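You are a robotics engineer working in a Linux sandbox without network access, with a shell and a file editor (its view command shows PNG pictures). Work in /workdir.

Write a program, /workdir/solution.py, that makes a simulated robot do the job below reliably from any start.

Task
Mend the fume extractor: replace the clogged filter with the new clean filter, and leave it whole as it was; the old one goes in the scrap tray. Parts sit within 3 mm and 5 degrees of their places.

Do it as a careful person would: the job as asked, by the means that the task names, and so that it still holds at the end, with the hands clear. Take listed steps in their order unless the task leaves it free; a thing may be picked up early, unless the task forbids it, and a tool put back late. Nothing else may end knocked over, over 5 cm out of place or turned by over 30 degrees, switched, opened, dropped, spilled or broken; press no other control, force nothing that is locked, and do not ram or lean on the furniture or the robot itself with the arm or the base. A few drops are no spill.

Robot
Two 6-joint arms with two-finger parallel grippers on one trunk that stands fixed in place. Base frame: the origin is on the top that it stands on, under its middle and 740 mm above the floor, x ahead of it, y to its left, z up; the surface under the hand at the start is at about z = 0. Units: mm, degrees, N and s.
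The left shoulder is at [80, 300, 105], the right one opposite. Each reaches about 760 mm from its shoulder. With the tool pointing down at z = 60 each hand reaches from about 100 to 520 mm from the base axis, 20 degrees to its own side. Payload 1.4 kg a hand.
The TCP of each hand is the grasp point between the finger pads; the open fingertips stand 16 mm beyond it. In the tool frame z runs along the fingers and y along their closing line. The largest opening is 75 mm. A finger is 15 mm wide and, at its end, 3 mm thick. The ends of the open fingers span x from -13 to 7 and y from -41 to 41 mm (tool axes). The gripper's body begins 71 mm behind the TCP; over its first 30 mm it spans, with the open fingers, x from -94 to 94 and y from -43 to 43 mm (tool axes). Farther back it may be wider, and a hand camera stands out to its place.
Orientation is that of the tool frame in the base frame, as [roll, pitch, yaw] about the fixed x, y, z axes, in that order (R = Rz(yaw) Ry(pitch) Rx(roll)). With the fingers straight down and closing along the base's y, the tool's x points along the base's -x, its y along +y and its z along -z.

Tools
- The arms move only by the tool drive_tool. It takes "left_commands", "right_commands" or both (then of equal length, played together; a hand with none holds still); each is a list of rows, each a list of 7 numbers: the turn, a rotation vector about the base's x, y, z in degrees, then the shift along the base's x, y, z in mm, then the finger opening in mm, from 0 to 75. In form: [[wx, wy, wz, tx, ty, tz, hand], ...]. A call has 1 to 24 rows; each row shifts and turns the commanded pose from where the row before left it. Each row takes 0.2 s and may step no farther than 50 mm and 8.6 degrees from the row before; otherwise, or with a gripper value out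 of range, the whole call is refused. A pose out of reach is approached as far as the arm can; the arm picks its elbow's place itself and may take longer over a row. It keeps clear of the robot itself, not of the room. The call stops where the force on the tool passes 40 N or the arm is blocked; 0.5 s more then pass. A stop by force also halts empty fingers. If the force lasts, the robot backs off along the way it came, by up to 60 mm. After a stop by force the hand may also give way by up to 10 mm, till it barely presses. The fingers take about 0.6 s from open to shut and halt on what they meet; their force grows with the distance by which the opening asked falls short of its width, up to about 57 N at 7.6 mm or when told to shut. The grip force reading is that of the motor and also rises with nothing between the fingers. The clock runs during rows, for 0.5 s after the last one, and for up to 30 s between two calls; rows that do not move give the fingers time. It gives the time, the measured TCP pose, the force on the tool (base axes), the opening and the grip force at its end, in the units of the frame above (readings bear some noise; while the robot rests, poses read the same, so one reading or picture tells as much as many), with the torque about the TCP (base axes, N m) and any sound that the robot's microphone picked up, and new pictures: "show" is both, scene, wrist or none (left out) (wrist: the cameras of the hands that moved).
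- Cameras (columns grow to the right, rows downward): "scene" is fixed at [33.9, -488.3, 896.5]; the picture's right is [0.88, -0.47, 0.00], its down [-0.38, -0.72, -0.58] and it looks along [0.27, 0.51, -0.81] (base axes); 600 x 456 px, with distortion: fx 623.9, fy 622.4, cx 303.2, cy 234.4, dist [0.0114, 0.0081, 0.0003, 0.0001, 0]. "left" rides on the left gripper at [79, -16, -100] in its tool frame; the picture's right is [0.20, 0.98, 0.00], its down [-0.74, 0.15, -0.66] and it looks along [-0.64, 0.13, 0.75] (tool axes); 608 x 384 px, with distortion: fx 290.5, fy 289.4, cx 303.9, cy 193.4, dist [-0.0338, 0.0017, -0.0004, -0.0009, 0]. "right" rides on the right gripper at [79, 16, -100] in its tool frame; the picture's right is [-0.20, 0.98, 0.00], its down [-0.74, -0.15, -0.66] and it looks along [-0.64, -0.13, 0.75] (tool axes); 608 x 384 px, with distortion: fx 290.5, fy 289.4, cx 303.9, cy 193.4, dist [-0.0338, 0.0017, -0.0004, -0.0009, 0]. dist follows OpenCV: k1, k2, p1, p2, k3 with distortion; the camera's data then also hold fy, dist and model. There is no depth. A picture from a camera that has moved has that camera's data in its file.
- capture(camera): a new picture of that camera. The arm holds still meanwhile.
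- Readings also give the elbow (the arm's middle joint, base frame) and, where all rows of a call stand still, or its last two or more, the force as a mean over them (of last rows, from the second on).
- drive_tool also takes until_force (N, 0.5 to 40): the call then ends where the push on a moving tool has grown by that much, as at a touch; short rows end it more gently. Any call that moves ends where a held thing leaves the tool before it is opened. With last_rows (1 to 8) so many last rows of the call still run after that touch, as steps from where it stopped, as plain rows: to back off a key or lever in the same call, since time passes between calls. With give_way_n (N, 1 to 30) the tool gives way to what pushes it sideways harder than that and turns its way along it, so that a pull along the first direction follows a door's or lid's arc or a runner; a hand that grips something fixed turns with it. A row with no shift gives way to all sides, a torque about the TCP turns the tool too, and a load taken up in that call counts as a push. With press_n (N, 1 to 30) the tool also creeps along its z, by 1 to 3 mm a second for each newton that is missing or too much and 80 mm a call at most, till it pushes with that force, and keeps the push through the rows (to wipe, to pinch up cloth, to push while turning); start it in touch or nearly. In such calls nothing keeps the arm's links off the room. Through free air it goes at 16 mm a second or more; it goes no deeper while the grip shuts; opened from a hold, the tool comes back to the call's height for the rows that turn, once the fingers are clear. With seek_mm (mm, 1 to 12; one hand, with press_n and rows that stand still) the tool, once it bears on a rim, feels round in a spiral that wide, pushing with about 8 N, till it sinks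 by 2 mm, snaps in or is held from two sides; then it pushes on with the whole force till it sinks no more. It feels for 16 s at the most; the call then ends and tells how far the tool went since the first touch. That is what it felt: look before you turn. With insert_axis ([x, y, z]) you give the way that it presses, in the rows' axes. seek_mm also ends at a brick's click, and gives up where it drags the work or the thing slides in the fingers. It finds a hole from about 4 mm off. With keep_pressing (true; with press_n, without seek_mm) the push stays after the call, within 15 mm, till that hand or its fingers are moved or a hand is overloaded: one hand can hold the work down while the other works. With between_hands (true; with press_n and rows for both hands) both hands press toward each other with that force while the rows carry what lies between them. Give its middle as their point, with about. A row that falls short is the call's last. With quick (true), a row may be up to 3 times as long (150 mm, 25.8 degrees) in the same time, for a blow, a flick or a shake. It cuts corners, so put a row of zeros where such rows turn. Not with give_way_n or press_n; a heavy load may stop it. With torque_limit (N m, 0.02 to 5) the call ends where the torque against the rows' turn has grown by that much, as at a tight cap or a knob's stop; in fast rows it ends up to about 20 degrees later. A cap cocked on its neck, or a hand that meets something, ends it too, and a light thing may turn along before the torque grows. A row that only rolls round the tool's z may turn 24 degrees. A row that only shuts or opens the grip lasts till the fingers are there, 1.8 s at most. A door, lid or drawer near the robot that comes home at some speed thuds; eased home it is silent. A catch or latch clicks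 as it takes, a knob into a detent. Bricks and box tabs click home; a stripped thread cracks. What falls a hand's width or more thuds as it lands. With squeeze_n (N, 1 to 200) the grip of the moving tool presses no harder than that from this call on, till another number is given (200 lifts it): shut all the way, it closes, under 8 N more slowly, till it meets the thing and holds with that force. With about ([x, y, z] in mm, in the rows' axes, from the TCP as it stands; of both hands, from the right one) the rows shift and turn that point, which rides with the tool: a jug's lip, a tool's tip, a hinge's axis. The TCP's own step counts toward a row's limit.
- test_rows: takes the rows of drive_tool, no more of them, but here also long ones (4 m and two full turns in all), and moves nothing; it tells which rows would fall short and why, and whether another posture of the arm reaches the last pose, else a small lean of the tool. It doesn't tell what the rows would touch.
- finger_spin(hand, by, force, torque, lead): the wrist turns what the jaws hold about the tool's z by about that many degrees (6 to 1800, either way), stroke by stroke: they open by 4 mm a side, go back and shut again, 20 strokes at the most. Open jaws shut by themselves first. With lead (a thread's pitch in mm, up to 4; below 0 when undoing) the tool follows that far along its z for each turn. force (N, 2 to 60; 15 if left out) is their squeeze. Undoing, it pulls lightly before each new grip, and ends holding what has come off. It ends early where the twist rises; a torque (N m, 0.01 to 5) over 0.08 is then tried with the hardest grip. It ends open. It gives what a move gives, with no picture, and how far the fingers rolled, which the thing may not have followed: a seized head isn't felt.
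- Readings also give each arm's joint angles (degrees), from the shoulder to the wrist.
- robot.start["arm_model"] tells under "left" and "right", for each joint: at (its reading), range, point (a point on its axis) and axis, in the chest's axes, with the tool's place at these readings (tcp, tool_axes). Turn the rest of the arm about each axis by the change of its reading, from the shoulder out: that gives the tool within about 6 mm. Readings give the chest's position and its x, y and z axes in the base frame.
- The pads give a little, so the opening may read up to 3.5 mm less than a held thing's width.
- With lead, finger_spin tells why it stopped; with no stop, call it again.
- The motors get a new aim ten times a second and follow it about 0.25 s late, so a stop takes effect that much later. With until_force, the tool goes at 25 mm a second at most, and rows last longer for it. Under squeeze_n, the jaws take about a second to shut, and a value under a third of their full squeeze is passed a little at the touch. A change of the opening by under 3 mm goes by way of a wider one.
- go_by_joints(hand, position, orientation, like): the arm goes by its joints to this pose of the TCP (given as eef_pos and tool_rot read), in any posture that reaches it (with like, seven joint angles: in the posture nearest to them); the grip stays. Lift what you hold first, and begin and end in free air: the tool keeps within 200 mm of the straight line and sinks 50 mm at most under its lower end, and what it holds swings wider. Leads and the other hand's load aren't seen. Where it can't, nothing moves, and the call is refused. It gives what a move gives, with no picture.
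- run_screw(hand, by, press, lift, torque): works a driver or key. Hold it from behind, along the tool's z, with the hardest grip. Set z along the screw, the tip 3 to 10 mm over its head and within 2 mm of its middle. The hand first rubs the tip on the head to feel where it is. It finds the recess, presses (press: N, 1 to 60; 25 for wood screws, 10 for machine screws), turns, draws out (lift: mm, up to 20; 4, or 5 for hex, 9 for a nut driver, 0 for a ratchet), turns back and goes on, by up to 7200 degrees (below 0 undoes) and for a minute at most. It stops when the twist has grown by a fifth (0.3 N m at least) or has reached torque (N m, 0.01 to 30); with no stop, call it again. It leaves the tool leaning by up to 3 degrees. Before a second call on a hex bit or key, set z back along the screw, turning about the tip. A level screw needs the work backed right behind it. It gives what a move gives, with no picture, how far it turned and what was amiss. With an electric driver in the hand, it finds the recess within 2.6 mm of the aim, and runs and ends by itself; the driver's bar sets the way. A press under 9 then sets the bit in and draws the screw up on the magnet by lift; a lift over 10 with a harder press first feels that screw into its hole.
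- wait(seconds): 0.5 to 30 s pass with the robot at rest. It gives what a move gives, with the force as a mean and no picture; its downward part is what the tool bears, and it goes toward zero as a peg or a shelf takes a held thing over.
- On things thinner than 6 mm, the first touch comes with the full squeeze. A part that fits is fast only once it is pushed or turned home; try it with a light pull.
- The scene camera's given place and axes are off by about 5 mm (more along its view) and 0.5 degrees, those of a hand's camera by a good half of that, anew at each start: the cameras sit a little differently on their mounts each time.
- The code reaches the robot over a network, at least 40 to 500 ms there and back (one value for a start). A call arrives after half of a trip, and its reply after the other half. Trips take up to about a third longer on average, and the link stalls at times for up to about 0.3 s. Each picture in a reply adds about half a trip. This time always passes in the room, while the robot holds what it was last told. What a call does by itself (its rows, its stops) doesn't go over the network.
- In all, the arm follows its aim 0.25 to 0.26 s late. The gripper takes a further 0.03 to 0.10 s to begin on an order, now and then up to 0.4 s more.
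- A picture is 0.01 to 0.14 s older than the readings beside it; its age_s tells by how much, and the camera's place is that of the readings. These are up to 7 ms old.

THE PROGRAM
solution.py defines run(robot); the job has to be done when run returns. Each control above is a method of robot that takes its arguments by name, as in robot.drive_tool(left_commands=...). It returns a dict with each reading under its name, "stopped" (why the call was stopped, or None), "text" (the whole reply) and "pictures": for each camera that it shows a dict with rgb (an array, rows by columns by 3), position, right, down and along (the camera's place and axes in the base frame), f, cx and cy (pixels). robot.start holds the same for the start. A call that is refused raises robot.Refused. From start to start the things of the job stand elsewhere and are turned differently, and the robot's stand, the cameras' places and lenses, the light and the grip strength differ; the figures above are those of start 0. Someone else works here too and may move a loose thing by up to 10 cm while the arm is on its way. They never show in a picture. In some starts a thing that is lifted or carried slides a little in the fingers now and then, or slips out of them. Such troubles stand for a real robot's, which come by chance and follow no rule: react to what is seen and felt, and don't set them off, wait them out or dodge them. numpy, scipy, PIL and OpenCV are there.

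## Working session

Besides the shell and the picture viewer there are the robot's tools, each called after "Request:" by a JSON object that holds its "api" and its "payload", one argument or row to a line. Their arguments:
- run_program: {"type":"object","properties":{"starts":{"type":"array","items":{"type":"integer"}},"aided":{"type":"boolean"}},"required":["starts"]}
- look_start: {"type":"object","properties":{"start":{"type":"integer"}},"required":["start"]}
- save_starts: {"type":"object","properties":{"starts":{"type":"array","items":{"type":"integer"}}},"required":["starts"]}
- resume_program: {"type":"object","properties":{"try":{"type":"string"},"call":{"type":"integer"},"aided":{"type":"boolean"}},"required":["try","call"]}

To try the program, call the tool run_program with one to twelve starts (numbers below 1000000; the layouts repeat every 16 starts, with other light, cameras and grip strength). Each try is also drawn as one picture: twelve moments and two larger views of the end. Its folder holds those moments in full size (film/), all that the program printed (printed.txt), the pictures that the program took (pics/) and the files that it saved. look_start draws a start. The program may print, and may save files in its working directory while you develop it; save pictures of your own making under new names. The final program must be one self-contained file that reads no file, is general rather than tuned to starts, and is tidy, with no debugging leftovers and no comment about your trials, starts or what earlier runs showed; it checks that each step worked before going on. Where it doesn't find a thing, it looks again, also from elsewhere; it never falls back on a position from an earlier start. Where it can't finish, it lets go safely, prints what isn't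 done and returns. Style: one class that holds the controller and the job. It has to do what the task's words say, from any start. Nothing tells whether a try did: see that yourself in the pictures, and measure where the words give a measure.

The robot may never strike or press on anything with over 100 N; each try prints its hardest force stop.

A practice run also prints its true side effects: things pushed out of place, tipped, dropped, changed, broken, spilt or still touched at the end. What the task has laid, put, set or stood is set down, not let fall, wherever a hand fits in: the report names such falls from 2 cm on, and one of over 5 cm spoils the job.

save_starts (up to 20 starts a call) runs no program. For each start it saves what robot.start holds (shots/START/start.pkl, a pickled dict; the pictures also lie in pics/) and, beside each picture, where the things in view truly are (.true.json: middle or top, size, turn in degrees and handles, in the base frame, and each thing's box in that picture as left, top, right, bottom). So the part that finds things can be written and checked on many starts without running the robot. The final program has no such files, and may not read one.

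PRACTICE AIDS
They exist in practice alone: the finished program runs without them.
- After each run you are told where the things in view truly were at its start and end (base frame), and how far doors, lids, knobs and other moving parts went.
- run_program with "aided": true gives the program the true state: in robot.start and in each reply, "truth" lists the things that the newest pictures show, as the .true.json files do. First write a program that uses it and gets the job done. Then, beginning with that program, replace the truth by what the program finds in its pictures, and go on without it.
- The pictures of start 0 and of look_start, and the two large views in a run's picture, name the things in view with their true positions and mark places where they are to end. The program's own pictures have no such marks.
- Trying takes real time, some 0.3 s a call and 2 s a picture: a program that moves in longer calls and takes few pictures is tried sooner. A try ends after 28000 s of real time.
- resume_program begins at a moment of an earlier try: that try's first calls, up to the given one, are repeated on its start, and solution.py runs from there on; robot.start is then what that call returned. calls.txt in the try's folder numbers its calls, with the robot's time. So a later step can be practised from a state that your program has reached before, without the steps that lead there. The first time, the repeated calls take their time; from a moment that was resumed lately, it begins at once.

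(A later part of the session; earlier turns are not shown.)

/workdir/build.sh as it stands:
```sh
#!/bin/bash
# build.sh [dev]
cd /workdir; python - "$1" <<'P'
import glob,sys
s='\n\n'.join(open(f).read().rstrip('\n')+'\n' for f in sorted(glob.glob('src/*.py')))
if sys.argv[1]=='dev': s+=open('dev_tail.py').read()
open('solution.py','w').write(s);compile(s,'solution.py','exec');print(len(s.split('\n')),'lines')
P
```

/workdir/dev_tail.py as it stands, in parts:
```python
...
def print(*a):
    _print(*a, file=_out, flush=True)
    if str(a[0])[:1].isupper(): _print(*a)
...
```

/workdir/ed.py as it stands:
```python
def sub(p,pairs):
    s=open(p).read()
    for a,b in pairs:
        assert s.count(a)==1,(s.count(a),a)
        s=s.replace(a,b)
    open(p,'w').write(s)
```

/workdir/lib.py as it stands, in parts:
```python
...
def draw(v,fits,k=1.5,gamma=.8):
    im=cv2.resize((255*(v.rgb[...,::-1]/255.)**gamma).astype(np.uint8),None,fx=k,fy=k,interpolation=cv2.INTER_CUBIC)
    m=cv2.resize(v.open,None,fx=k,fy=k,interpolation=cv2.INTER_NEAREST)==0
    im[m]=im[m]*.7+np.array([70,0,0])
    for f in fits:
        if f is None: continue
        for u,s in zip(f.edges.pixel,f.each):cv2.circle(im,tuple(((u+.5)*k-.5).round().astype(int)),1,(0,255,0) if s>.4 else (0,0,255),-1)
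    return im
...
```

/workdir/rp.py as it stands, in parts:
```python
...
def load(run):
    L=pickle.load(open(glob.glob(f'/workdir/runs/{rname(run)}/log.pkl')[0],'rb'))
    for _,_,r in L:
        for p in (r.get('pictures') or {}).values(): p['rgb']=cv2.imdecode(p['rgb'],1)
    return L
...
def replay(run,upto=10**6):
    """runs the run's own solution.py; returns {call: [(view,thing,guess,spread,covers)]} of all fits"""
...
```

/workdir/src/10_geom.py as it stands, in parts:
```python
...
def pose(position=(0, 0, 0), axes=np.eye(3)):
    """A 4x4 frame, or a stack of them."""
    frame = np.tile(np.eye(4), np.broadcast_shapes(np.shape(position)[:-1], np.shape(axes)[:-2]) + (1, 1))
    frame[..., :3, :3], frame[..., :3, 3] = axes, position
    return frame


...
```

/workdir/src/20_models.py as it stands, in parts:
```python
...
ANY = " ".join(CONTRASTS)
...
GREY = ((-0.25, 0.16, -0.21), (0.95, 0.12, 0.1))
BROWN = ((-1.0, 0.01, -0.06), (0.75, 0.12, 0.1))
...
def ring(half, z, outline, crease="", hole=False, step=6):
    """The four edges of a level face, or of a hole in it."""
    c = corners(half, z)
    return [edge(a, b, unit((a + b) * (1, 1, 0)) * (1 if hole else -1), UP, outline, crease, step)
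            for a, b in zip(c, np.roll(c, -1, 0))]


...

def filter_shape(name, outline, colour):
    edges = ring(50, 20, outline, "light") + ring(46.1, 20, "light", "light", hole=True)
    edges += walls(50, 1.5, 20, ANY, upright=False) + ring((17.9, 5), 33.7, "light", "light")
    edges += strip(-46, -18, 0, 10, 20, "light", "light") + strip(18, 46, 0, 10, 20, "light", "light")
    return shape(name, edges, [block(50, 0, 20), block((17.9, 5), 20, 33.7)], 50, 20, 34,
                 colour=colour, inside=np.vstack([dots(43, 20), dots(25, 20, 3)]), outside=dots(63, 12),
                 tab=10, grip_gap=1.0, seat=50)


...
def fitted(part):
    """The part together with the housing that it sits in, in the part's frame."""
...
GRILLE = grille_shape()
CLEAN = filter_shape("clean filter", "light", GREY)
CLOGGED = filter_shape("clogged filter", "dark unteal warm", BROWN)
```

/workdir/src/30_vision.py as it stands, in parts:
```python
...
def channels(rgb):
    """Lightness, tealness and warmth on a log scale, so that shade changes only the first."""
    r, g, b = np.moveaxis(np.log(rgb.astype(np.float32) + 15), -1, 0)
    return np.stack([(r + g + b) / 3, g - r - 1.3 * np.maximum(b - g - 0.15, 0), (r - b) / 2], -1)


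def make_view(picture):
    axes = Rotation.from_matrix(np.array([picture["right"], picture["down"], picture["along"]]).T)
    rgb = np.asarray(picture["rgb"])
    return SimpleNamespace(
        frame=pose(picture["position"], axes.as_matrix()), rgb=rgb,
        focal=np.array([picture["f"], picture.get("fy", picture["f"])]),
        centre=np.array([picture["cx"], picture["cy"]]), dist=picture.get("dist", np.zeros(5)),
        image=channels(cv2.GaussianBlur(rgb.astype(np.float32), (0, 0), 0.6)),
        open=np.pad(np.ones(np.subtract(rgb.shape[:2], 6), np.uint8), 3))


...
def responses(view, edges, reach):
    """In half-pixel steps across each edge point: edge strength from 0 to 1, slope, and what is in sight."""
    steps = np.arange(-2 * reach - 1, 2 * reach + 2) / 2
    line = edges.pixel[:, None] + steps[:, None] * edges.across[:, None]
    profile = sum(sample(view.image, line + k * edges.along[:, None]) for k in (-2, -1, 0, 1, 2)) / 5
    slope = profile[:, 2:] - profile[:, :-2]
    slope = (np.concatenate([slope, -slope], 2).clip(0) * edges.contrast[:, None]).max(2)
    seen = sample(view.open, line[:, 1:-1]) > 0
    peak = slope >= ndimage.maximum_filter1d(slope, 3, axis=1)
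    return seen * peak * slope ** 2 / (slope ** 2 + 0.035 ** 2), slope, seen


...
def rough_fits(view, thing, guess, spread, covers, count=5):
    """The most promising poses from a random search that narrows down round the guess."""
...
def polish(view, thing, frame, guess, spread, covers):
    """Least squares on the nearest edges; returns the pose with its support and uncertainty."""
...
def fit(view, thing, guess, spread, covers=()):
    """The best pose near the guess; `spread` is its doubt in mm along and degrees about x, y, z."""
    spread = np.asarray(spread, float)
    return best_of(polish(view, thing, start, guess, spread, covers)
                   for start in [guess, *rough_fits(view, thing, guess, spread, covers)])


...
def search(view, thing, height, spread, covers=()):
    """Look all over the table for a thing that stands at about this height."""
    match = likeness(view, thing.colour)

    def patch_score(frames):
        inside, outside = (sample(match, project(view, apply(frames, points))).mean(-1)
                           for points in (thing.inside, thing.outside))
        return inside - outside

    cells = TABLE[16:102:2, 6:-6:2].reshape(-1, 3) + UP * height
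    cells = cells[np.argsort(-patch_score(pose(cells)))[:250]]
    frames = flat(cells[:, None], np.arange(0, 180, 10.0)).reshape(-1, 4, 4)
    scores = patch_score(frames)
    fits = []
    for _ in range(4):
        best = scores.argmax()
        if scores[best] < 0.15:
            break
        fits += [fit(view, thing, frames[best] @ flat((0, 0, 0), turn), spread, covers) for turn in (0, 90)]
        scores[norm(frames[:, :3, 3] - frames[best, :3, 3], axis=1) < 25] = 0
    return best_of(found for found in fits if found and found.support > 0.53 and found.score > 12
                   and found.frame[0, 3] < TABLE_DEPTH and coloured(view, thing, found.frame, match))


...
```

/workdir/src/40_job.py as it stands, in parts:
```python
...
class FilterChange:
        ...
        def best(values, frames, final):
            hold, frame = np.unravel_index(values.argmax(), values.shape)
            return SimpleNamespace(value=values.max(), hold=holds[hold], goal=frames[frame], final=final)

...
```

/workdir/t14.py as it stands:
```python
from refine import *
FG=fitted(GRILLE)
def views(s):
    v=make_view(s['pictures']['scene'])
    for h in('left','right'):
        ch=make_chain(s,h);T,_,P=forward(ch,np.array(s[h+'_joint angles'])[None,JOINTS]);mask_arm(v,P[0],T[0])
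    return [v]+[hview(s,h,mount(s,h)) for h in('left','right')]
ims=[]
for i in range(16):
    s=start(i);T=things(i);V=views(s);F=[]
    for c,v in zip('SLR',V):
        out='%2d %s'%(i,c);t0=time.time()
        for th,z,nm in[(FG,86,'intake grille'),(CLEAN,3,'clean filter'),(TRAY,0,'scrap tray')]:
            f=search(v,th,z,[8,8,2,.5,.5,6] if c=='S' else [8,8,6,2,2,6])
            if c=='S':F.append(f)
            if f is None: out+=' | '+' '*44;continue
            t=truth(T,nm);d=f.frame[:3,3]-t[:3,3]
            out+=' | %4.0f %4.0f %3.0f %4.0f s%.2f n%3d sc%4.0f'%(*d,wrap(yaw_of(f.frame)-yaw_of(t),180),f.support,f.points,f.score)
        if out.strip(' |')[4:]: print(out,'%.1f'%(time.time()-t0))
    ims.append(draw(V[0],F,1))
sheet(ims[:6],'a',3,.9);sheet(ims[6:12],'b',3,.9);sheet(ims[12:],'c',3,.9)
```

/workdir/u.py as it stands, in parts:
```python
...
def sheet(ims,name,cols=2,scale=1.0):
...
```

```bash
cd /workdir && cat > sf.py <<'E'
"""show fits: python sf.py "(8,4)" "[37,48]" [thingprefix]"""
from rp import *
run=eval(sys.argv[1]);calls=list(eval(sys.argv[2]));F,c=replay(run,max(calls));ims=[];L=load(run)
for k in calls:
    fs=[f for f in F.get(k,[]) if len(sys.argv)<4 or f.thing.name.startswith(sys.argv[3])]
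    if not fs:
        ims+=[cv2.resize(np.ascontiguousarray(p['rgb'][...,::-1]),None,fx=1.2,fy=1.2) for p in (L[k][2].get('pictures') or {}).values()];continue
    for vid in dict.fromkeys(id(f.view.rgb) for f in fs):
        g=[f for f in fs if id(f.view.rgb)==vid];best={}
        for f in g:
            if f.found and (f.thing.name not in best or f.found.score>best[f.thing.name].score):best[f.thing.name]=f.found
        im=draw(g[-1].view,best.values(),1.2)
        cv2.putText(im,'%d '%k+' '.join('%s %.2f/%.0f'%(n[:5],f.support,f.score) for n,f in best.items()),(5,20),0,.6,(0,255,255),2);ims.append(im)
sheet(ims,'a',2,1)
E
python sf.py "(8,4)" "[37,48,54,39]"
```

```text
(no output)
```

View /workdir/v/a.png

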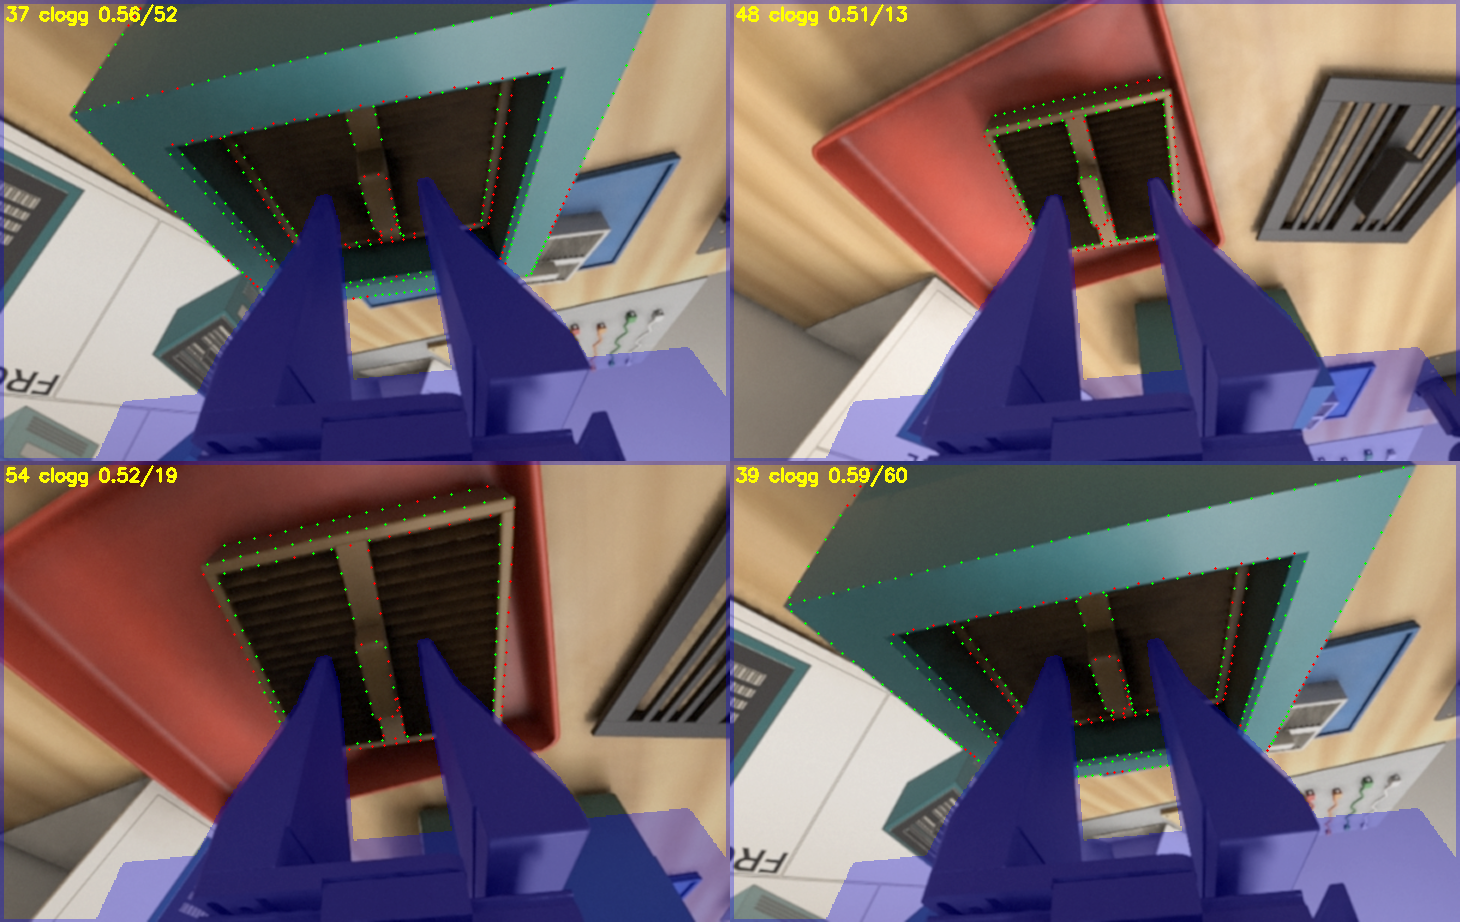

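```bash
cd /workdir && cat > t23.py <<'E'
from rp import *
import re
def sharp(v):
    l=v.image[...,0]
    g=[np.hypot(*np.gradient(x)) for x in (l,cv2.GaussianBlur(l,(0,0),2.5))]
    top=g[1]>np.percentile(g[1],95)
    fine=cv2.dilate(g[0],np.ones((5,5)));co=cv2.dilate(g[1],np.ones((5,5)))
    return np.median(fine[top]/co[top]),np.median(g[0])
for d in sorted(glob.glob('runs/00[789]_*')):
    run=(int(d[5:8]),int(d.split('start')[1]));L=load(run)
    S={}
    for n,a,r in L:
        for c,p in (r.get('pictures') or {}).items():S.setdefault(c,[]).append(sharp(make_view(p)))
    sup={}
    for l in open(d+'/dev.txt'):
        m=re.match(r'  #(\d+) t\d+ (.{6,7}) s([\d.]+)',l)
        if m and L[int(m[1])][0]=='capture':sup.setdefault((L[int(m[1])][1]['camera'][0],m[2][:3]),[]).append(float(m[3]))
    print(run,*['%s %.2f±%.2f n%.3f'%(c[0],*[f(np.array(x)[:,0]) for f in(np.mean,np.std)],np.mean(np.array(x)[:,1])) for c,x in S.items()],'|',*['%s%s %.2f'%(*k,min(v)) for k,v in sorted(sup.items())])
E
python t23.py
```

```text
(7, 0) s 2.89±0.03 n0.013 r 2.62±0.05 n0.013 l 2.79±0.02 n0.009 | rext 0.78 rgri 0.71
(7, 1) s 3.18±0.02 n0.014 r 2.84±0.09 n0.016 l 2.90±0.05 n0.008 | lcle 0.85 rclo 0.62 rext 0.69 rgri 0.66 rscr 0.96
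(7, 3) s 2.82±0.01 n0.008 r 2.29±0.04 n0.015 l 3.38±0.12 n0.010 | lcle 0.80 lext 0.73 lgri 0.73 rclo 0.54 rext 0.61 rscr 0.92
(7, 5) s 3.24±0.04 n0.015 r 2.48±0.06 n0.016 l 3.15±0.09 n0.015 | lcle 0.80 lext 0.76 lgri 0.67 rclo 0.55 rext 0.60 rscr 0.88
(8, 0) s 2.90±0.04 n0.013 r 2.75±0.08 n0.012 l 2.77±0.05 n0.010 | lcle 0.76 lext 0.68 lgri 0.67 rclo 0.65 rext 0.71 rgri 0.66 rscr 0.95
(8, 1) s 3.17±0.02 n0.014 r 2.85±0.08 n0.015 l 2.93±0.05 n0.009 | lcle 0.87 rclo 0.62 rext 0.69 rgri 0.66 rscr 0.95
(8, 4) s 3.13±0.01 n0.014 r 2.26±0.10 n0.012 l 3.08±0.09 n0.009 | lcle 0.67 lext 0.68 lgri 0.70 rclo 0.51 rext 0.57 rscr 0.81
(8, 6) s 3.01±0.02 n0.009 r 3.05±0.17 n0.011 l 2.73±0.04 n0.016 | lcle 0.65 lext 0.57 rclo 0.72 rext 0.76 rgri 0.68 rscr 0.95
(8, 7) s 3.37±0.01 n0.013 r 3.22±0.08 n0.015 l 2.96±0.07 n0.013 | lcle 0.72 lext 0.63 rclo 0.64 rext 0.79 rgri 0.71 rscr 0.96
(8, 8) s 3.28±0.02 n0.012 r 2.96±0.01 n0.009 l 3.15±0.15 n0.013 | lext 0.79 lgri 0.76
(9, 1) s 3.16±0.02 n0.014 r 2.90±0.07 n0.015 l 2.96±0.07 n0.009 | lcle 0.81 rcle 0.73 rclo 0.56 rext 0.69 rgri 0.65 rscr 0.92
(9, 10) s 3.44±0.04 n0.014 r 2.46±0.08 n0.011 l 2.95±0.09 n0.015 | rcle 0.75 rclo 0.56 rext 0.59 rgri 0.63 rscr 0.95
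(9, 12) s 2.92±0.03 n0.010 r 2.66±0.09 n0.010 l 2.88±0.05 n0.016 | lcle 0.84 rcle 0.72 rclo 0.59 rext 0.69 rgri 0.66 rscr 0.95
(9, 14) s 3.31±0.01 n0.012 r 2.73±0.07 n0.018 l 2.98±0.13 n0.018 | lcle 0.81 lclo 0.73 lext 0.71 lgri 0.67 rclo 0.65 rscr 0.96
(9, 8) s 3.27±0.03 n0.012 r 3.12±0.19 n0.009 l 3.07±0.07 n0.013 | lcle 0.75 lext 0.67 lgri 0.64 rclo 0.59 rext 0.75 rscr 0.95
(9, 9) s 3.45±0.03 n0.013 r 2.74±0.02 n0.012 l 3.00±0.17 n0.016 | lcle 0.69 lclo 0.63 lext 0.72 lgri 0.70 lscr 0.92
```

```bash
cd /workdir && python - <<'E'
from ed import sub
sub('src/30_vision.py',[
('''def make_view(picture):
''','''def faint_slope(light):
    """The slope at which an edge counts half; it is lower in a blurred picture."""
    fine, coarse = (cv2.dilate(np.hypot(*np.gradient(image)), np.ones((5, 5)))
                    for image in (light, cv2.GaussianBlur(light, (0, 0), 2.5)))
    strong = coarse > np.percentile(coarse, 90)
    return 0.035 * float(np.clip((np.median(fine[strong] / coarse[strong]) ** 2 - 1) / 8, 0.35, 1)) ** 0.75


def make_view(picture):
'''),
('''    rgb = np.asarray(picture["rgb"])
''','''    rgb = np.asarray(picture["rgb"])
    image = channels(cv2.GaussianBlur(rgb.astype(np.float32), (0, 0), 0.6))
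'''),
('''        image=channels(cv2.GaussianBlur(rgb.astype(np.float32), (0, 0), 0.6)),
''','''        image=image, faint=faint_slope(image[..., 0]),
'''),
('0.035 ** 2), slope','view.faint ** 2), slope'),
('TABLE[16:102:2, 6:-6:2]','TABLE[4:102:2, 6:-6:2]'),
])
E
cat > t24.py <<'E'
from rp import *
rng=np.random.default_rng(0)
for run in [(8,4),(7,3),(9,10),(8,6),(9,8)]:
    F,c=replay(run);rows={}
    for k,fs in F.items():
        for f in fs:
            if f.found and np.allclose(f.spread,(2.5,2.5,2.5,1,1,1.5)):
                out=[];a=rng.uniform(0,6.3);g=pose(rng.uniform(20,60)*np.array([np.cos(a),np.sin(a),0]))@f.guess
                for faint in(0.035,faint_slope(f.view.image[...,0])):
                    f.view.faint=faint
                    t=polish(f.view,f.thing,f.found.frame,f.guess,np.array(f.spread),f.covers)
                    w=[polish(f.view,f.thing,s,g,np.array(f.spread),f.covers) for s in [g,*rough_fits(f.view,f.thing,g,np.array(f.spread),f.covers)]]
                    w=max([x for x in w if x],key=lambda x:x.score,default=None)
                    out+=[t.support,w.support if w else 0]
                rows.setdefault(f.thing.name[:5]+str(f.thing.half),[]).append(out+[faint])
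    print(run)
    for n,r in rows.items():
        r=np.array(r);print('   %-18s n%2d  true min %.2f -> %.2f   false max %.2f -> %.2f  faint %.3f'%(n,len(r),r[:,0].min(),r[:,2].min(),r[:,1].max(),r[:,3].max(),r[:,4].min()))
E
python t24.py
```

```text
Traceback (most recent call last):
  File "/workdir/t24.py", line 14, in <module>
    out+=[t.support,w.support if w else 0]
          ^^^^^^^^^
AttributeError: 'NoneType' object has no attribute 'support'
```

```bash
cd /workdir && sed -i 's/out+=\[t.support,/out+=[t.support if t else 1,/' t24.py && python t24.py
```

```text
(8, 4)
   grill68            n 3  true min 0.76 -> 0.77   false max 0.24 -> 0.26  faint 0.029
   grill60            n 5  true min 0.70 -> 0.70   false max 0.64 -> 0.64  faint 0.032
   clogg68            n 3  true min 0.56 -> 0.59   false max 0.26 -> 0.29  faint 0.021
   clogg50            n 4  true min 0.52 -> 0.55   false max 0.31 -> 0.37  faint 0.017
   clean50            n 4  true min 0.67 -> 0.68   false max 0.32 -> 0.32  faint 0.031
   extra68            n 6  true min 0.68 -> 0.68   false max 0.54 -> 0.55  faint 0.031
   clean68            n 6  true min 0.63 -> 0.63   false max 0.22 -> 0.23  faint 0.032
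(7, 3)
   grill68            n 3  true min 0.73 -> 0.73   false max 0.23 -> 0.23  faint 0.034
   grill60            n 5  true min 0.75 -> 0.75   false max 0.54 -> 0.54  faint 0.035
   clogg68            n 3  true min 0.61 -> 0.63   false max 0.21 -> 0.24  faint 0.020
   clogg50            n 1  true min 0.54 -> 0.57   false max 0.29 -> 0.34  faint 0.019
   clean50            n 4  true min 0.80 -> 0.80   false max 0.48 -> 0.48  faint 0.035
   extra68            n 6  true min 0.73 -> 0.73   false max 0.27 -> 0.27  faint 0.035
   clean68            n 6  true min 0.25 -> 0.25   false max 0.71 -> 0.71  faint 0.035
(9, 10)
   grill68            n 3  true min 0.68 -> 0.70   false max 0.58 -> 0.60  faint 0.022
   grill60            n 5  true min 0.65 -> 0.68   false max 0.56 -> 0.58  faint 0.024
   clogg68            n 3  true min 0.66 -> 0.68   false max 0.23 -> 0.27  faint 0.024
   clogg50            n 1  true min 0.56 -> 0.59   false max 0.12 -> 0.19  faint 0.018
   clean50            n 4  true min 0.75 -> 0.78   false max 0.28 -> 0.30  faint 0.021
   extra68            n 6  true min 0.62 -> 0.65   false max 0.67 -> 0.70  faint 0.023
   clean68            n 6  true min 0.09 -> 0.21   false max 0.73 -> 0.75  faint 0.023
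(8, 6)
   grill68            n 3  true min 0.76 -> 0.77   false max 0.23 -> 0.24  faint 0.026
   grill60            n 5  true min 0.68 -> 0.68   false max 0.36 -> 0.37  faint 0.033
   clogg68            n 3  true min 0.76 -> 0.76   false max 0.49 -> 0.50  faint 0.033
   clogg50            n 1  true min 0.72 -> 0.73   false max 0.33 -> 0.35  faint 0.029
   clean50            n 4  true min 0.65 -> 0.67   false max 0.44 -> 0.46  faint 0.026
   extra68            n 6  true min 0.57 -> 0.59   false max 0.42 -> 0.43  faint 0.026
   clean68            n 6  true min 0.39 -> 0.43   false max 0.22 -> 0.22  faint 0.034
(9, 8)
   grill68            n 3  true min 0.74 -> 0.75   false max 0.30 -> 0.31  faint 0.030
   grill60            n 5  true min 0.64 -> 0.64   false max 0.53 -> 0.54  faint 0.031
   clogg68            n 3  true min 0.78 -> 0.78   false max 0.32 -> 0.32  faint 0.035
   clogg50            n 1  true min 0.58 -> 0.61   false max 0.19 -> 0.22  faint 0.027
   clean50            n 4  true min 0.75 -> 0.75   false max 0.31 -> 0.31  faint 0.032
   extra68            n 6  true min 0.68 -> 0.68   false max 0.52 -> 0.53  faint 0.031
   clean68            n 7  true min 0.18 -> 0.20   false max 0.41 -> 0.41  faint 0.033
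```

```bash
cd /workdir && cat > t25.py <<'E'
from rp import *
rng=np.random.default_rng(0)
V={'now':filter_shape('c','dark unteal warm',BROWN),'any':filter_shape('c',ANY,BROWN),'l':filter_shape('c','light teal warm',BROWN),'dl':filter_shape('c','dark light',BROWN)}
rows={}
for run in [(8,4),(7,3),(9,10),(8,6),(9,8),(9,1),(9,14)]:
    F,c=replay(run);L=load(run)
    for k,fs in F.items():
        for f in fs:
            if f.found and f.thing.name.startswith('clog') and max(f.spread)<3 and f.found.support>.47:
                f.view.faint=faint_slope(f.view.image[...,0]);sp=np.array(f.spread);out=[]
                a=rng.uniform(0,6.3);g=pose(rng.uniform(25,60)*np.array([np.cos(a),np.sin(a),0]))@f.guess
                for sh in V.values():
                    sh=fitted(sh) if f.thing.half==68 else sh
                    t=fit(f.view,sh,f.guess,sp,f.covers)
                    w=max([x for x in [polish(f.view,sh,s,g,sp,f.covers) for s in [g,*rough_fits(f.view,sh,g,sp,f.covers)]] if x],key=lambda x:x.score,default=None)
                    out+=[t.support if t else 0,w.support if w else 0]
                rows.setdefault((f.thing.half,sp[0]),[]).append(out)
np.set_printoptions(precision=2)
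for n,r in rows.items():
    r=np.array(r);print(n,len(r),list(V),'\n true min',r[:,::2].min(0),'mean',r[:,::2].mean(0),'\n false max',r[:,1::2].max(0),'mean',r[:,1::2].mean(0))
E
python t25.py
```

```text
(68, np.float64(2.5)) 21 ['now', 'any', 'l', 'dl'] 
 true min [0.59 0.63 0.64 0.64] mean [0.72 0.76 0.76 0.76] 
 false max [0.39 0.41 0.4  0.4 ] mean [0.21 0.22 0.22 0.22]
(50, np.float64(2.5)) 17 ['now', 'any', 'l', 'dl'] 
 true min [0.55 0.65 0.61 0.6 ] mean [0.65 0.74 0.71 0.71] 
 false max [0.48 0.49 0.49 0.47] mean [0.27 0.3  0.29 0.3 ]
(50, np.float64(1.5)) 19 ['now', 'any', 'l', 'dl'] 
 true min [0.58 0.64 0.6  0.65] mean [0.68 0.74 0.69 0.72] 
 false max [0.49 0.49 0.38 0.47] mean [0.22 0.23 0.21 0.23]
```

```bash
cd /workdir && sed -e "s/^V=.*/V={'now':filter_shape('c','light',GREY),'any':filter_shape('c',ANY,GREY),'lc':filter_shape('c','light cold teal',GREY)}/" -e "s/startswith('clog')/startswith('clea')/" t25.py > t26.py && python t26.py
```

```text
(50, np.float64(2.5)) 32 ['now', 'any', 'lc'] 
 true min [0.67 0.67 0.67] mean [0.82 0.83 0.82] 
 false max [0.41 0.42 0.41] mean [0.21 0.23 0.22]
(50, np.float64(1.5)) 51 ['now', 'any', 'lc'] 
 true min [0.65 0.66 0.65] mean [0.81 0.82 0.82] 
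 false max [0.55 0.55 0.55] mean [0.2  0.23 0.21]
(68, np.float64(2.5)) 52 ['now', 'any', 'lc'] 
 true min [0.67 0.67 0.67] mean [0.87 0.87 0.87] 
 false max [0.75 0.75 0.75] mean [0.18 0.19 0.19]
```

```bash
cd /workdir && python - <<'E'
from ed import sub
sub('src/20_models.py',[
('def filter_shape(name, outline, colour):\n    edges = ring(50, 20, outline, "light")','def filter_shape(name, colour):\n    edges = ring(50, 20, ANY, "light")'),
('filter_shape("clean filter", "light", GREY)','filter_shape("clean filter", GREY)'),
('filter_shape("clogged filter", "dark unteal warm", BROWN)','filter_shape("clogged filter", BROWN)'),
])
E
python t14.py 2>&1 | cut -c1-200 | tail -20; ./build.sh dev
```

```text
 7 R |                                              |                                              |    4    2  -6   -1 s0.91 n 57 sc  25 0.5
 8 S |    3   -6   1   -0 s0.76 n528 sc 189 |    3   -4  -1   -0 s0.81 n116 sc  46 |    1   -4   2   -0 s0.79 n102 sc  37 1.4
 8 R |                                              |                                              |    5  -13  -3   87 s0.91 n 33 sc  16 0.6
 9 S |    3    9  -2    0 s0.85 n563 sc 250 |    2    6   3   -0 s0.73 n196 sc  64 |                                              1.6
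 9 L |                                              |    2    2  -2   -1 s0.82 n142 sc  58 |                                              0.5
10 S |    4    0  -1    0 s0.82 n548 sc 229 |    5    0  -2   -0 s0.88 n132 sc  63 |    3    2   1    0 s0.80 n101 sc  39 1.6
10 R |                                              |                                              |    4   -1  -2    2 s0.95 n 46 sc  24 0.3
11 S |   -3    2  -2   -1 s0.85 n550 sc 248 |   -0    2  -2   -1 s0.82 n197 sc  82 |   -8    2   0   -1 s0.89 n 45 sc  21 1.6
11 R |                                              |                                              |   -2    1  -0    1 s0.90 n 81 sc  38 0.8
12 S |    4    6  -3    0 s0.70 n530 sc 155 |    5    8  -1    0 s0.89 n169 sc  82 |    1   12  -1    1 s0.69 n 88 sc  22 1.6
12 L |                                              |   -4    1  -2    2 s0.90 n 52 sc  26 |                                              0.4
12 R |   -3   -2  -3    2 s0.78 n125 sc  40 |                                              |   -2   -4   0    1 s0.91 n 58 sc  28 0.9
13 S |    3   -1  -0    0 s0.85 n550 sc 250 |    2    1  -2    1 s0.86 n181 sc  83 |    4    1   0    1 s0.80 n 61 sc  23 1.6
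13 L |                                              |    1    2  -4    2 s0.92 n 79 sc  41 |                                              0.4
13 R |                                              |                                              |   -4    4   1   -1 s0.94 n 60 sc  28 0.5
14 S |  -14   11  -1   -0 s0.76 n445 sc 159 |  -13    8  -2   -0 s0.78 n197 sc  75 |  -17   15  -1    0 s0.63 n102 sc  22 1.5
14 L |                                              |    2    1  -2    0 s0.97 n 36 sc  20 |                                              0.4
14 R |                                              |                                              |    7   -3  -2    2 s0.91 n 34 sc  17 0.7
15 S |   -4    6  -6    1 s0.68 n571 sc 155 |                                              |   -8   14  -2   -0 s0.59 n102 sc  17 1.6
15 R |                                              |                                              |    1   -6  -0    5 s0.95 n 52 sc  28 1.1
1242 lines
```

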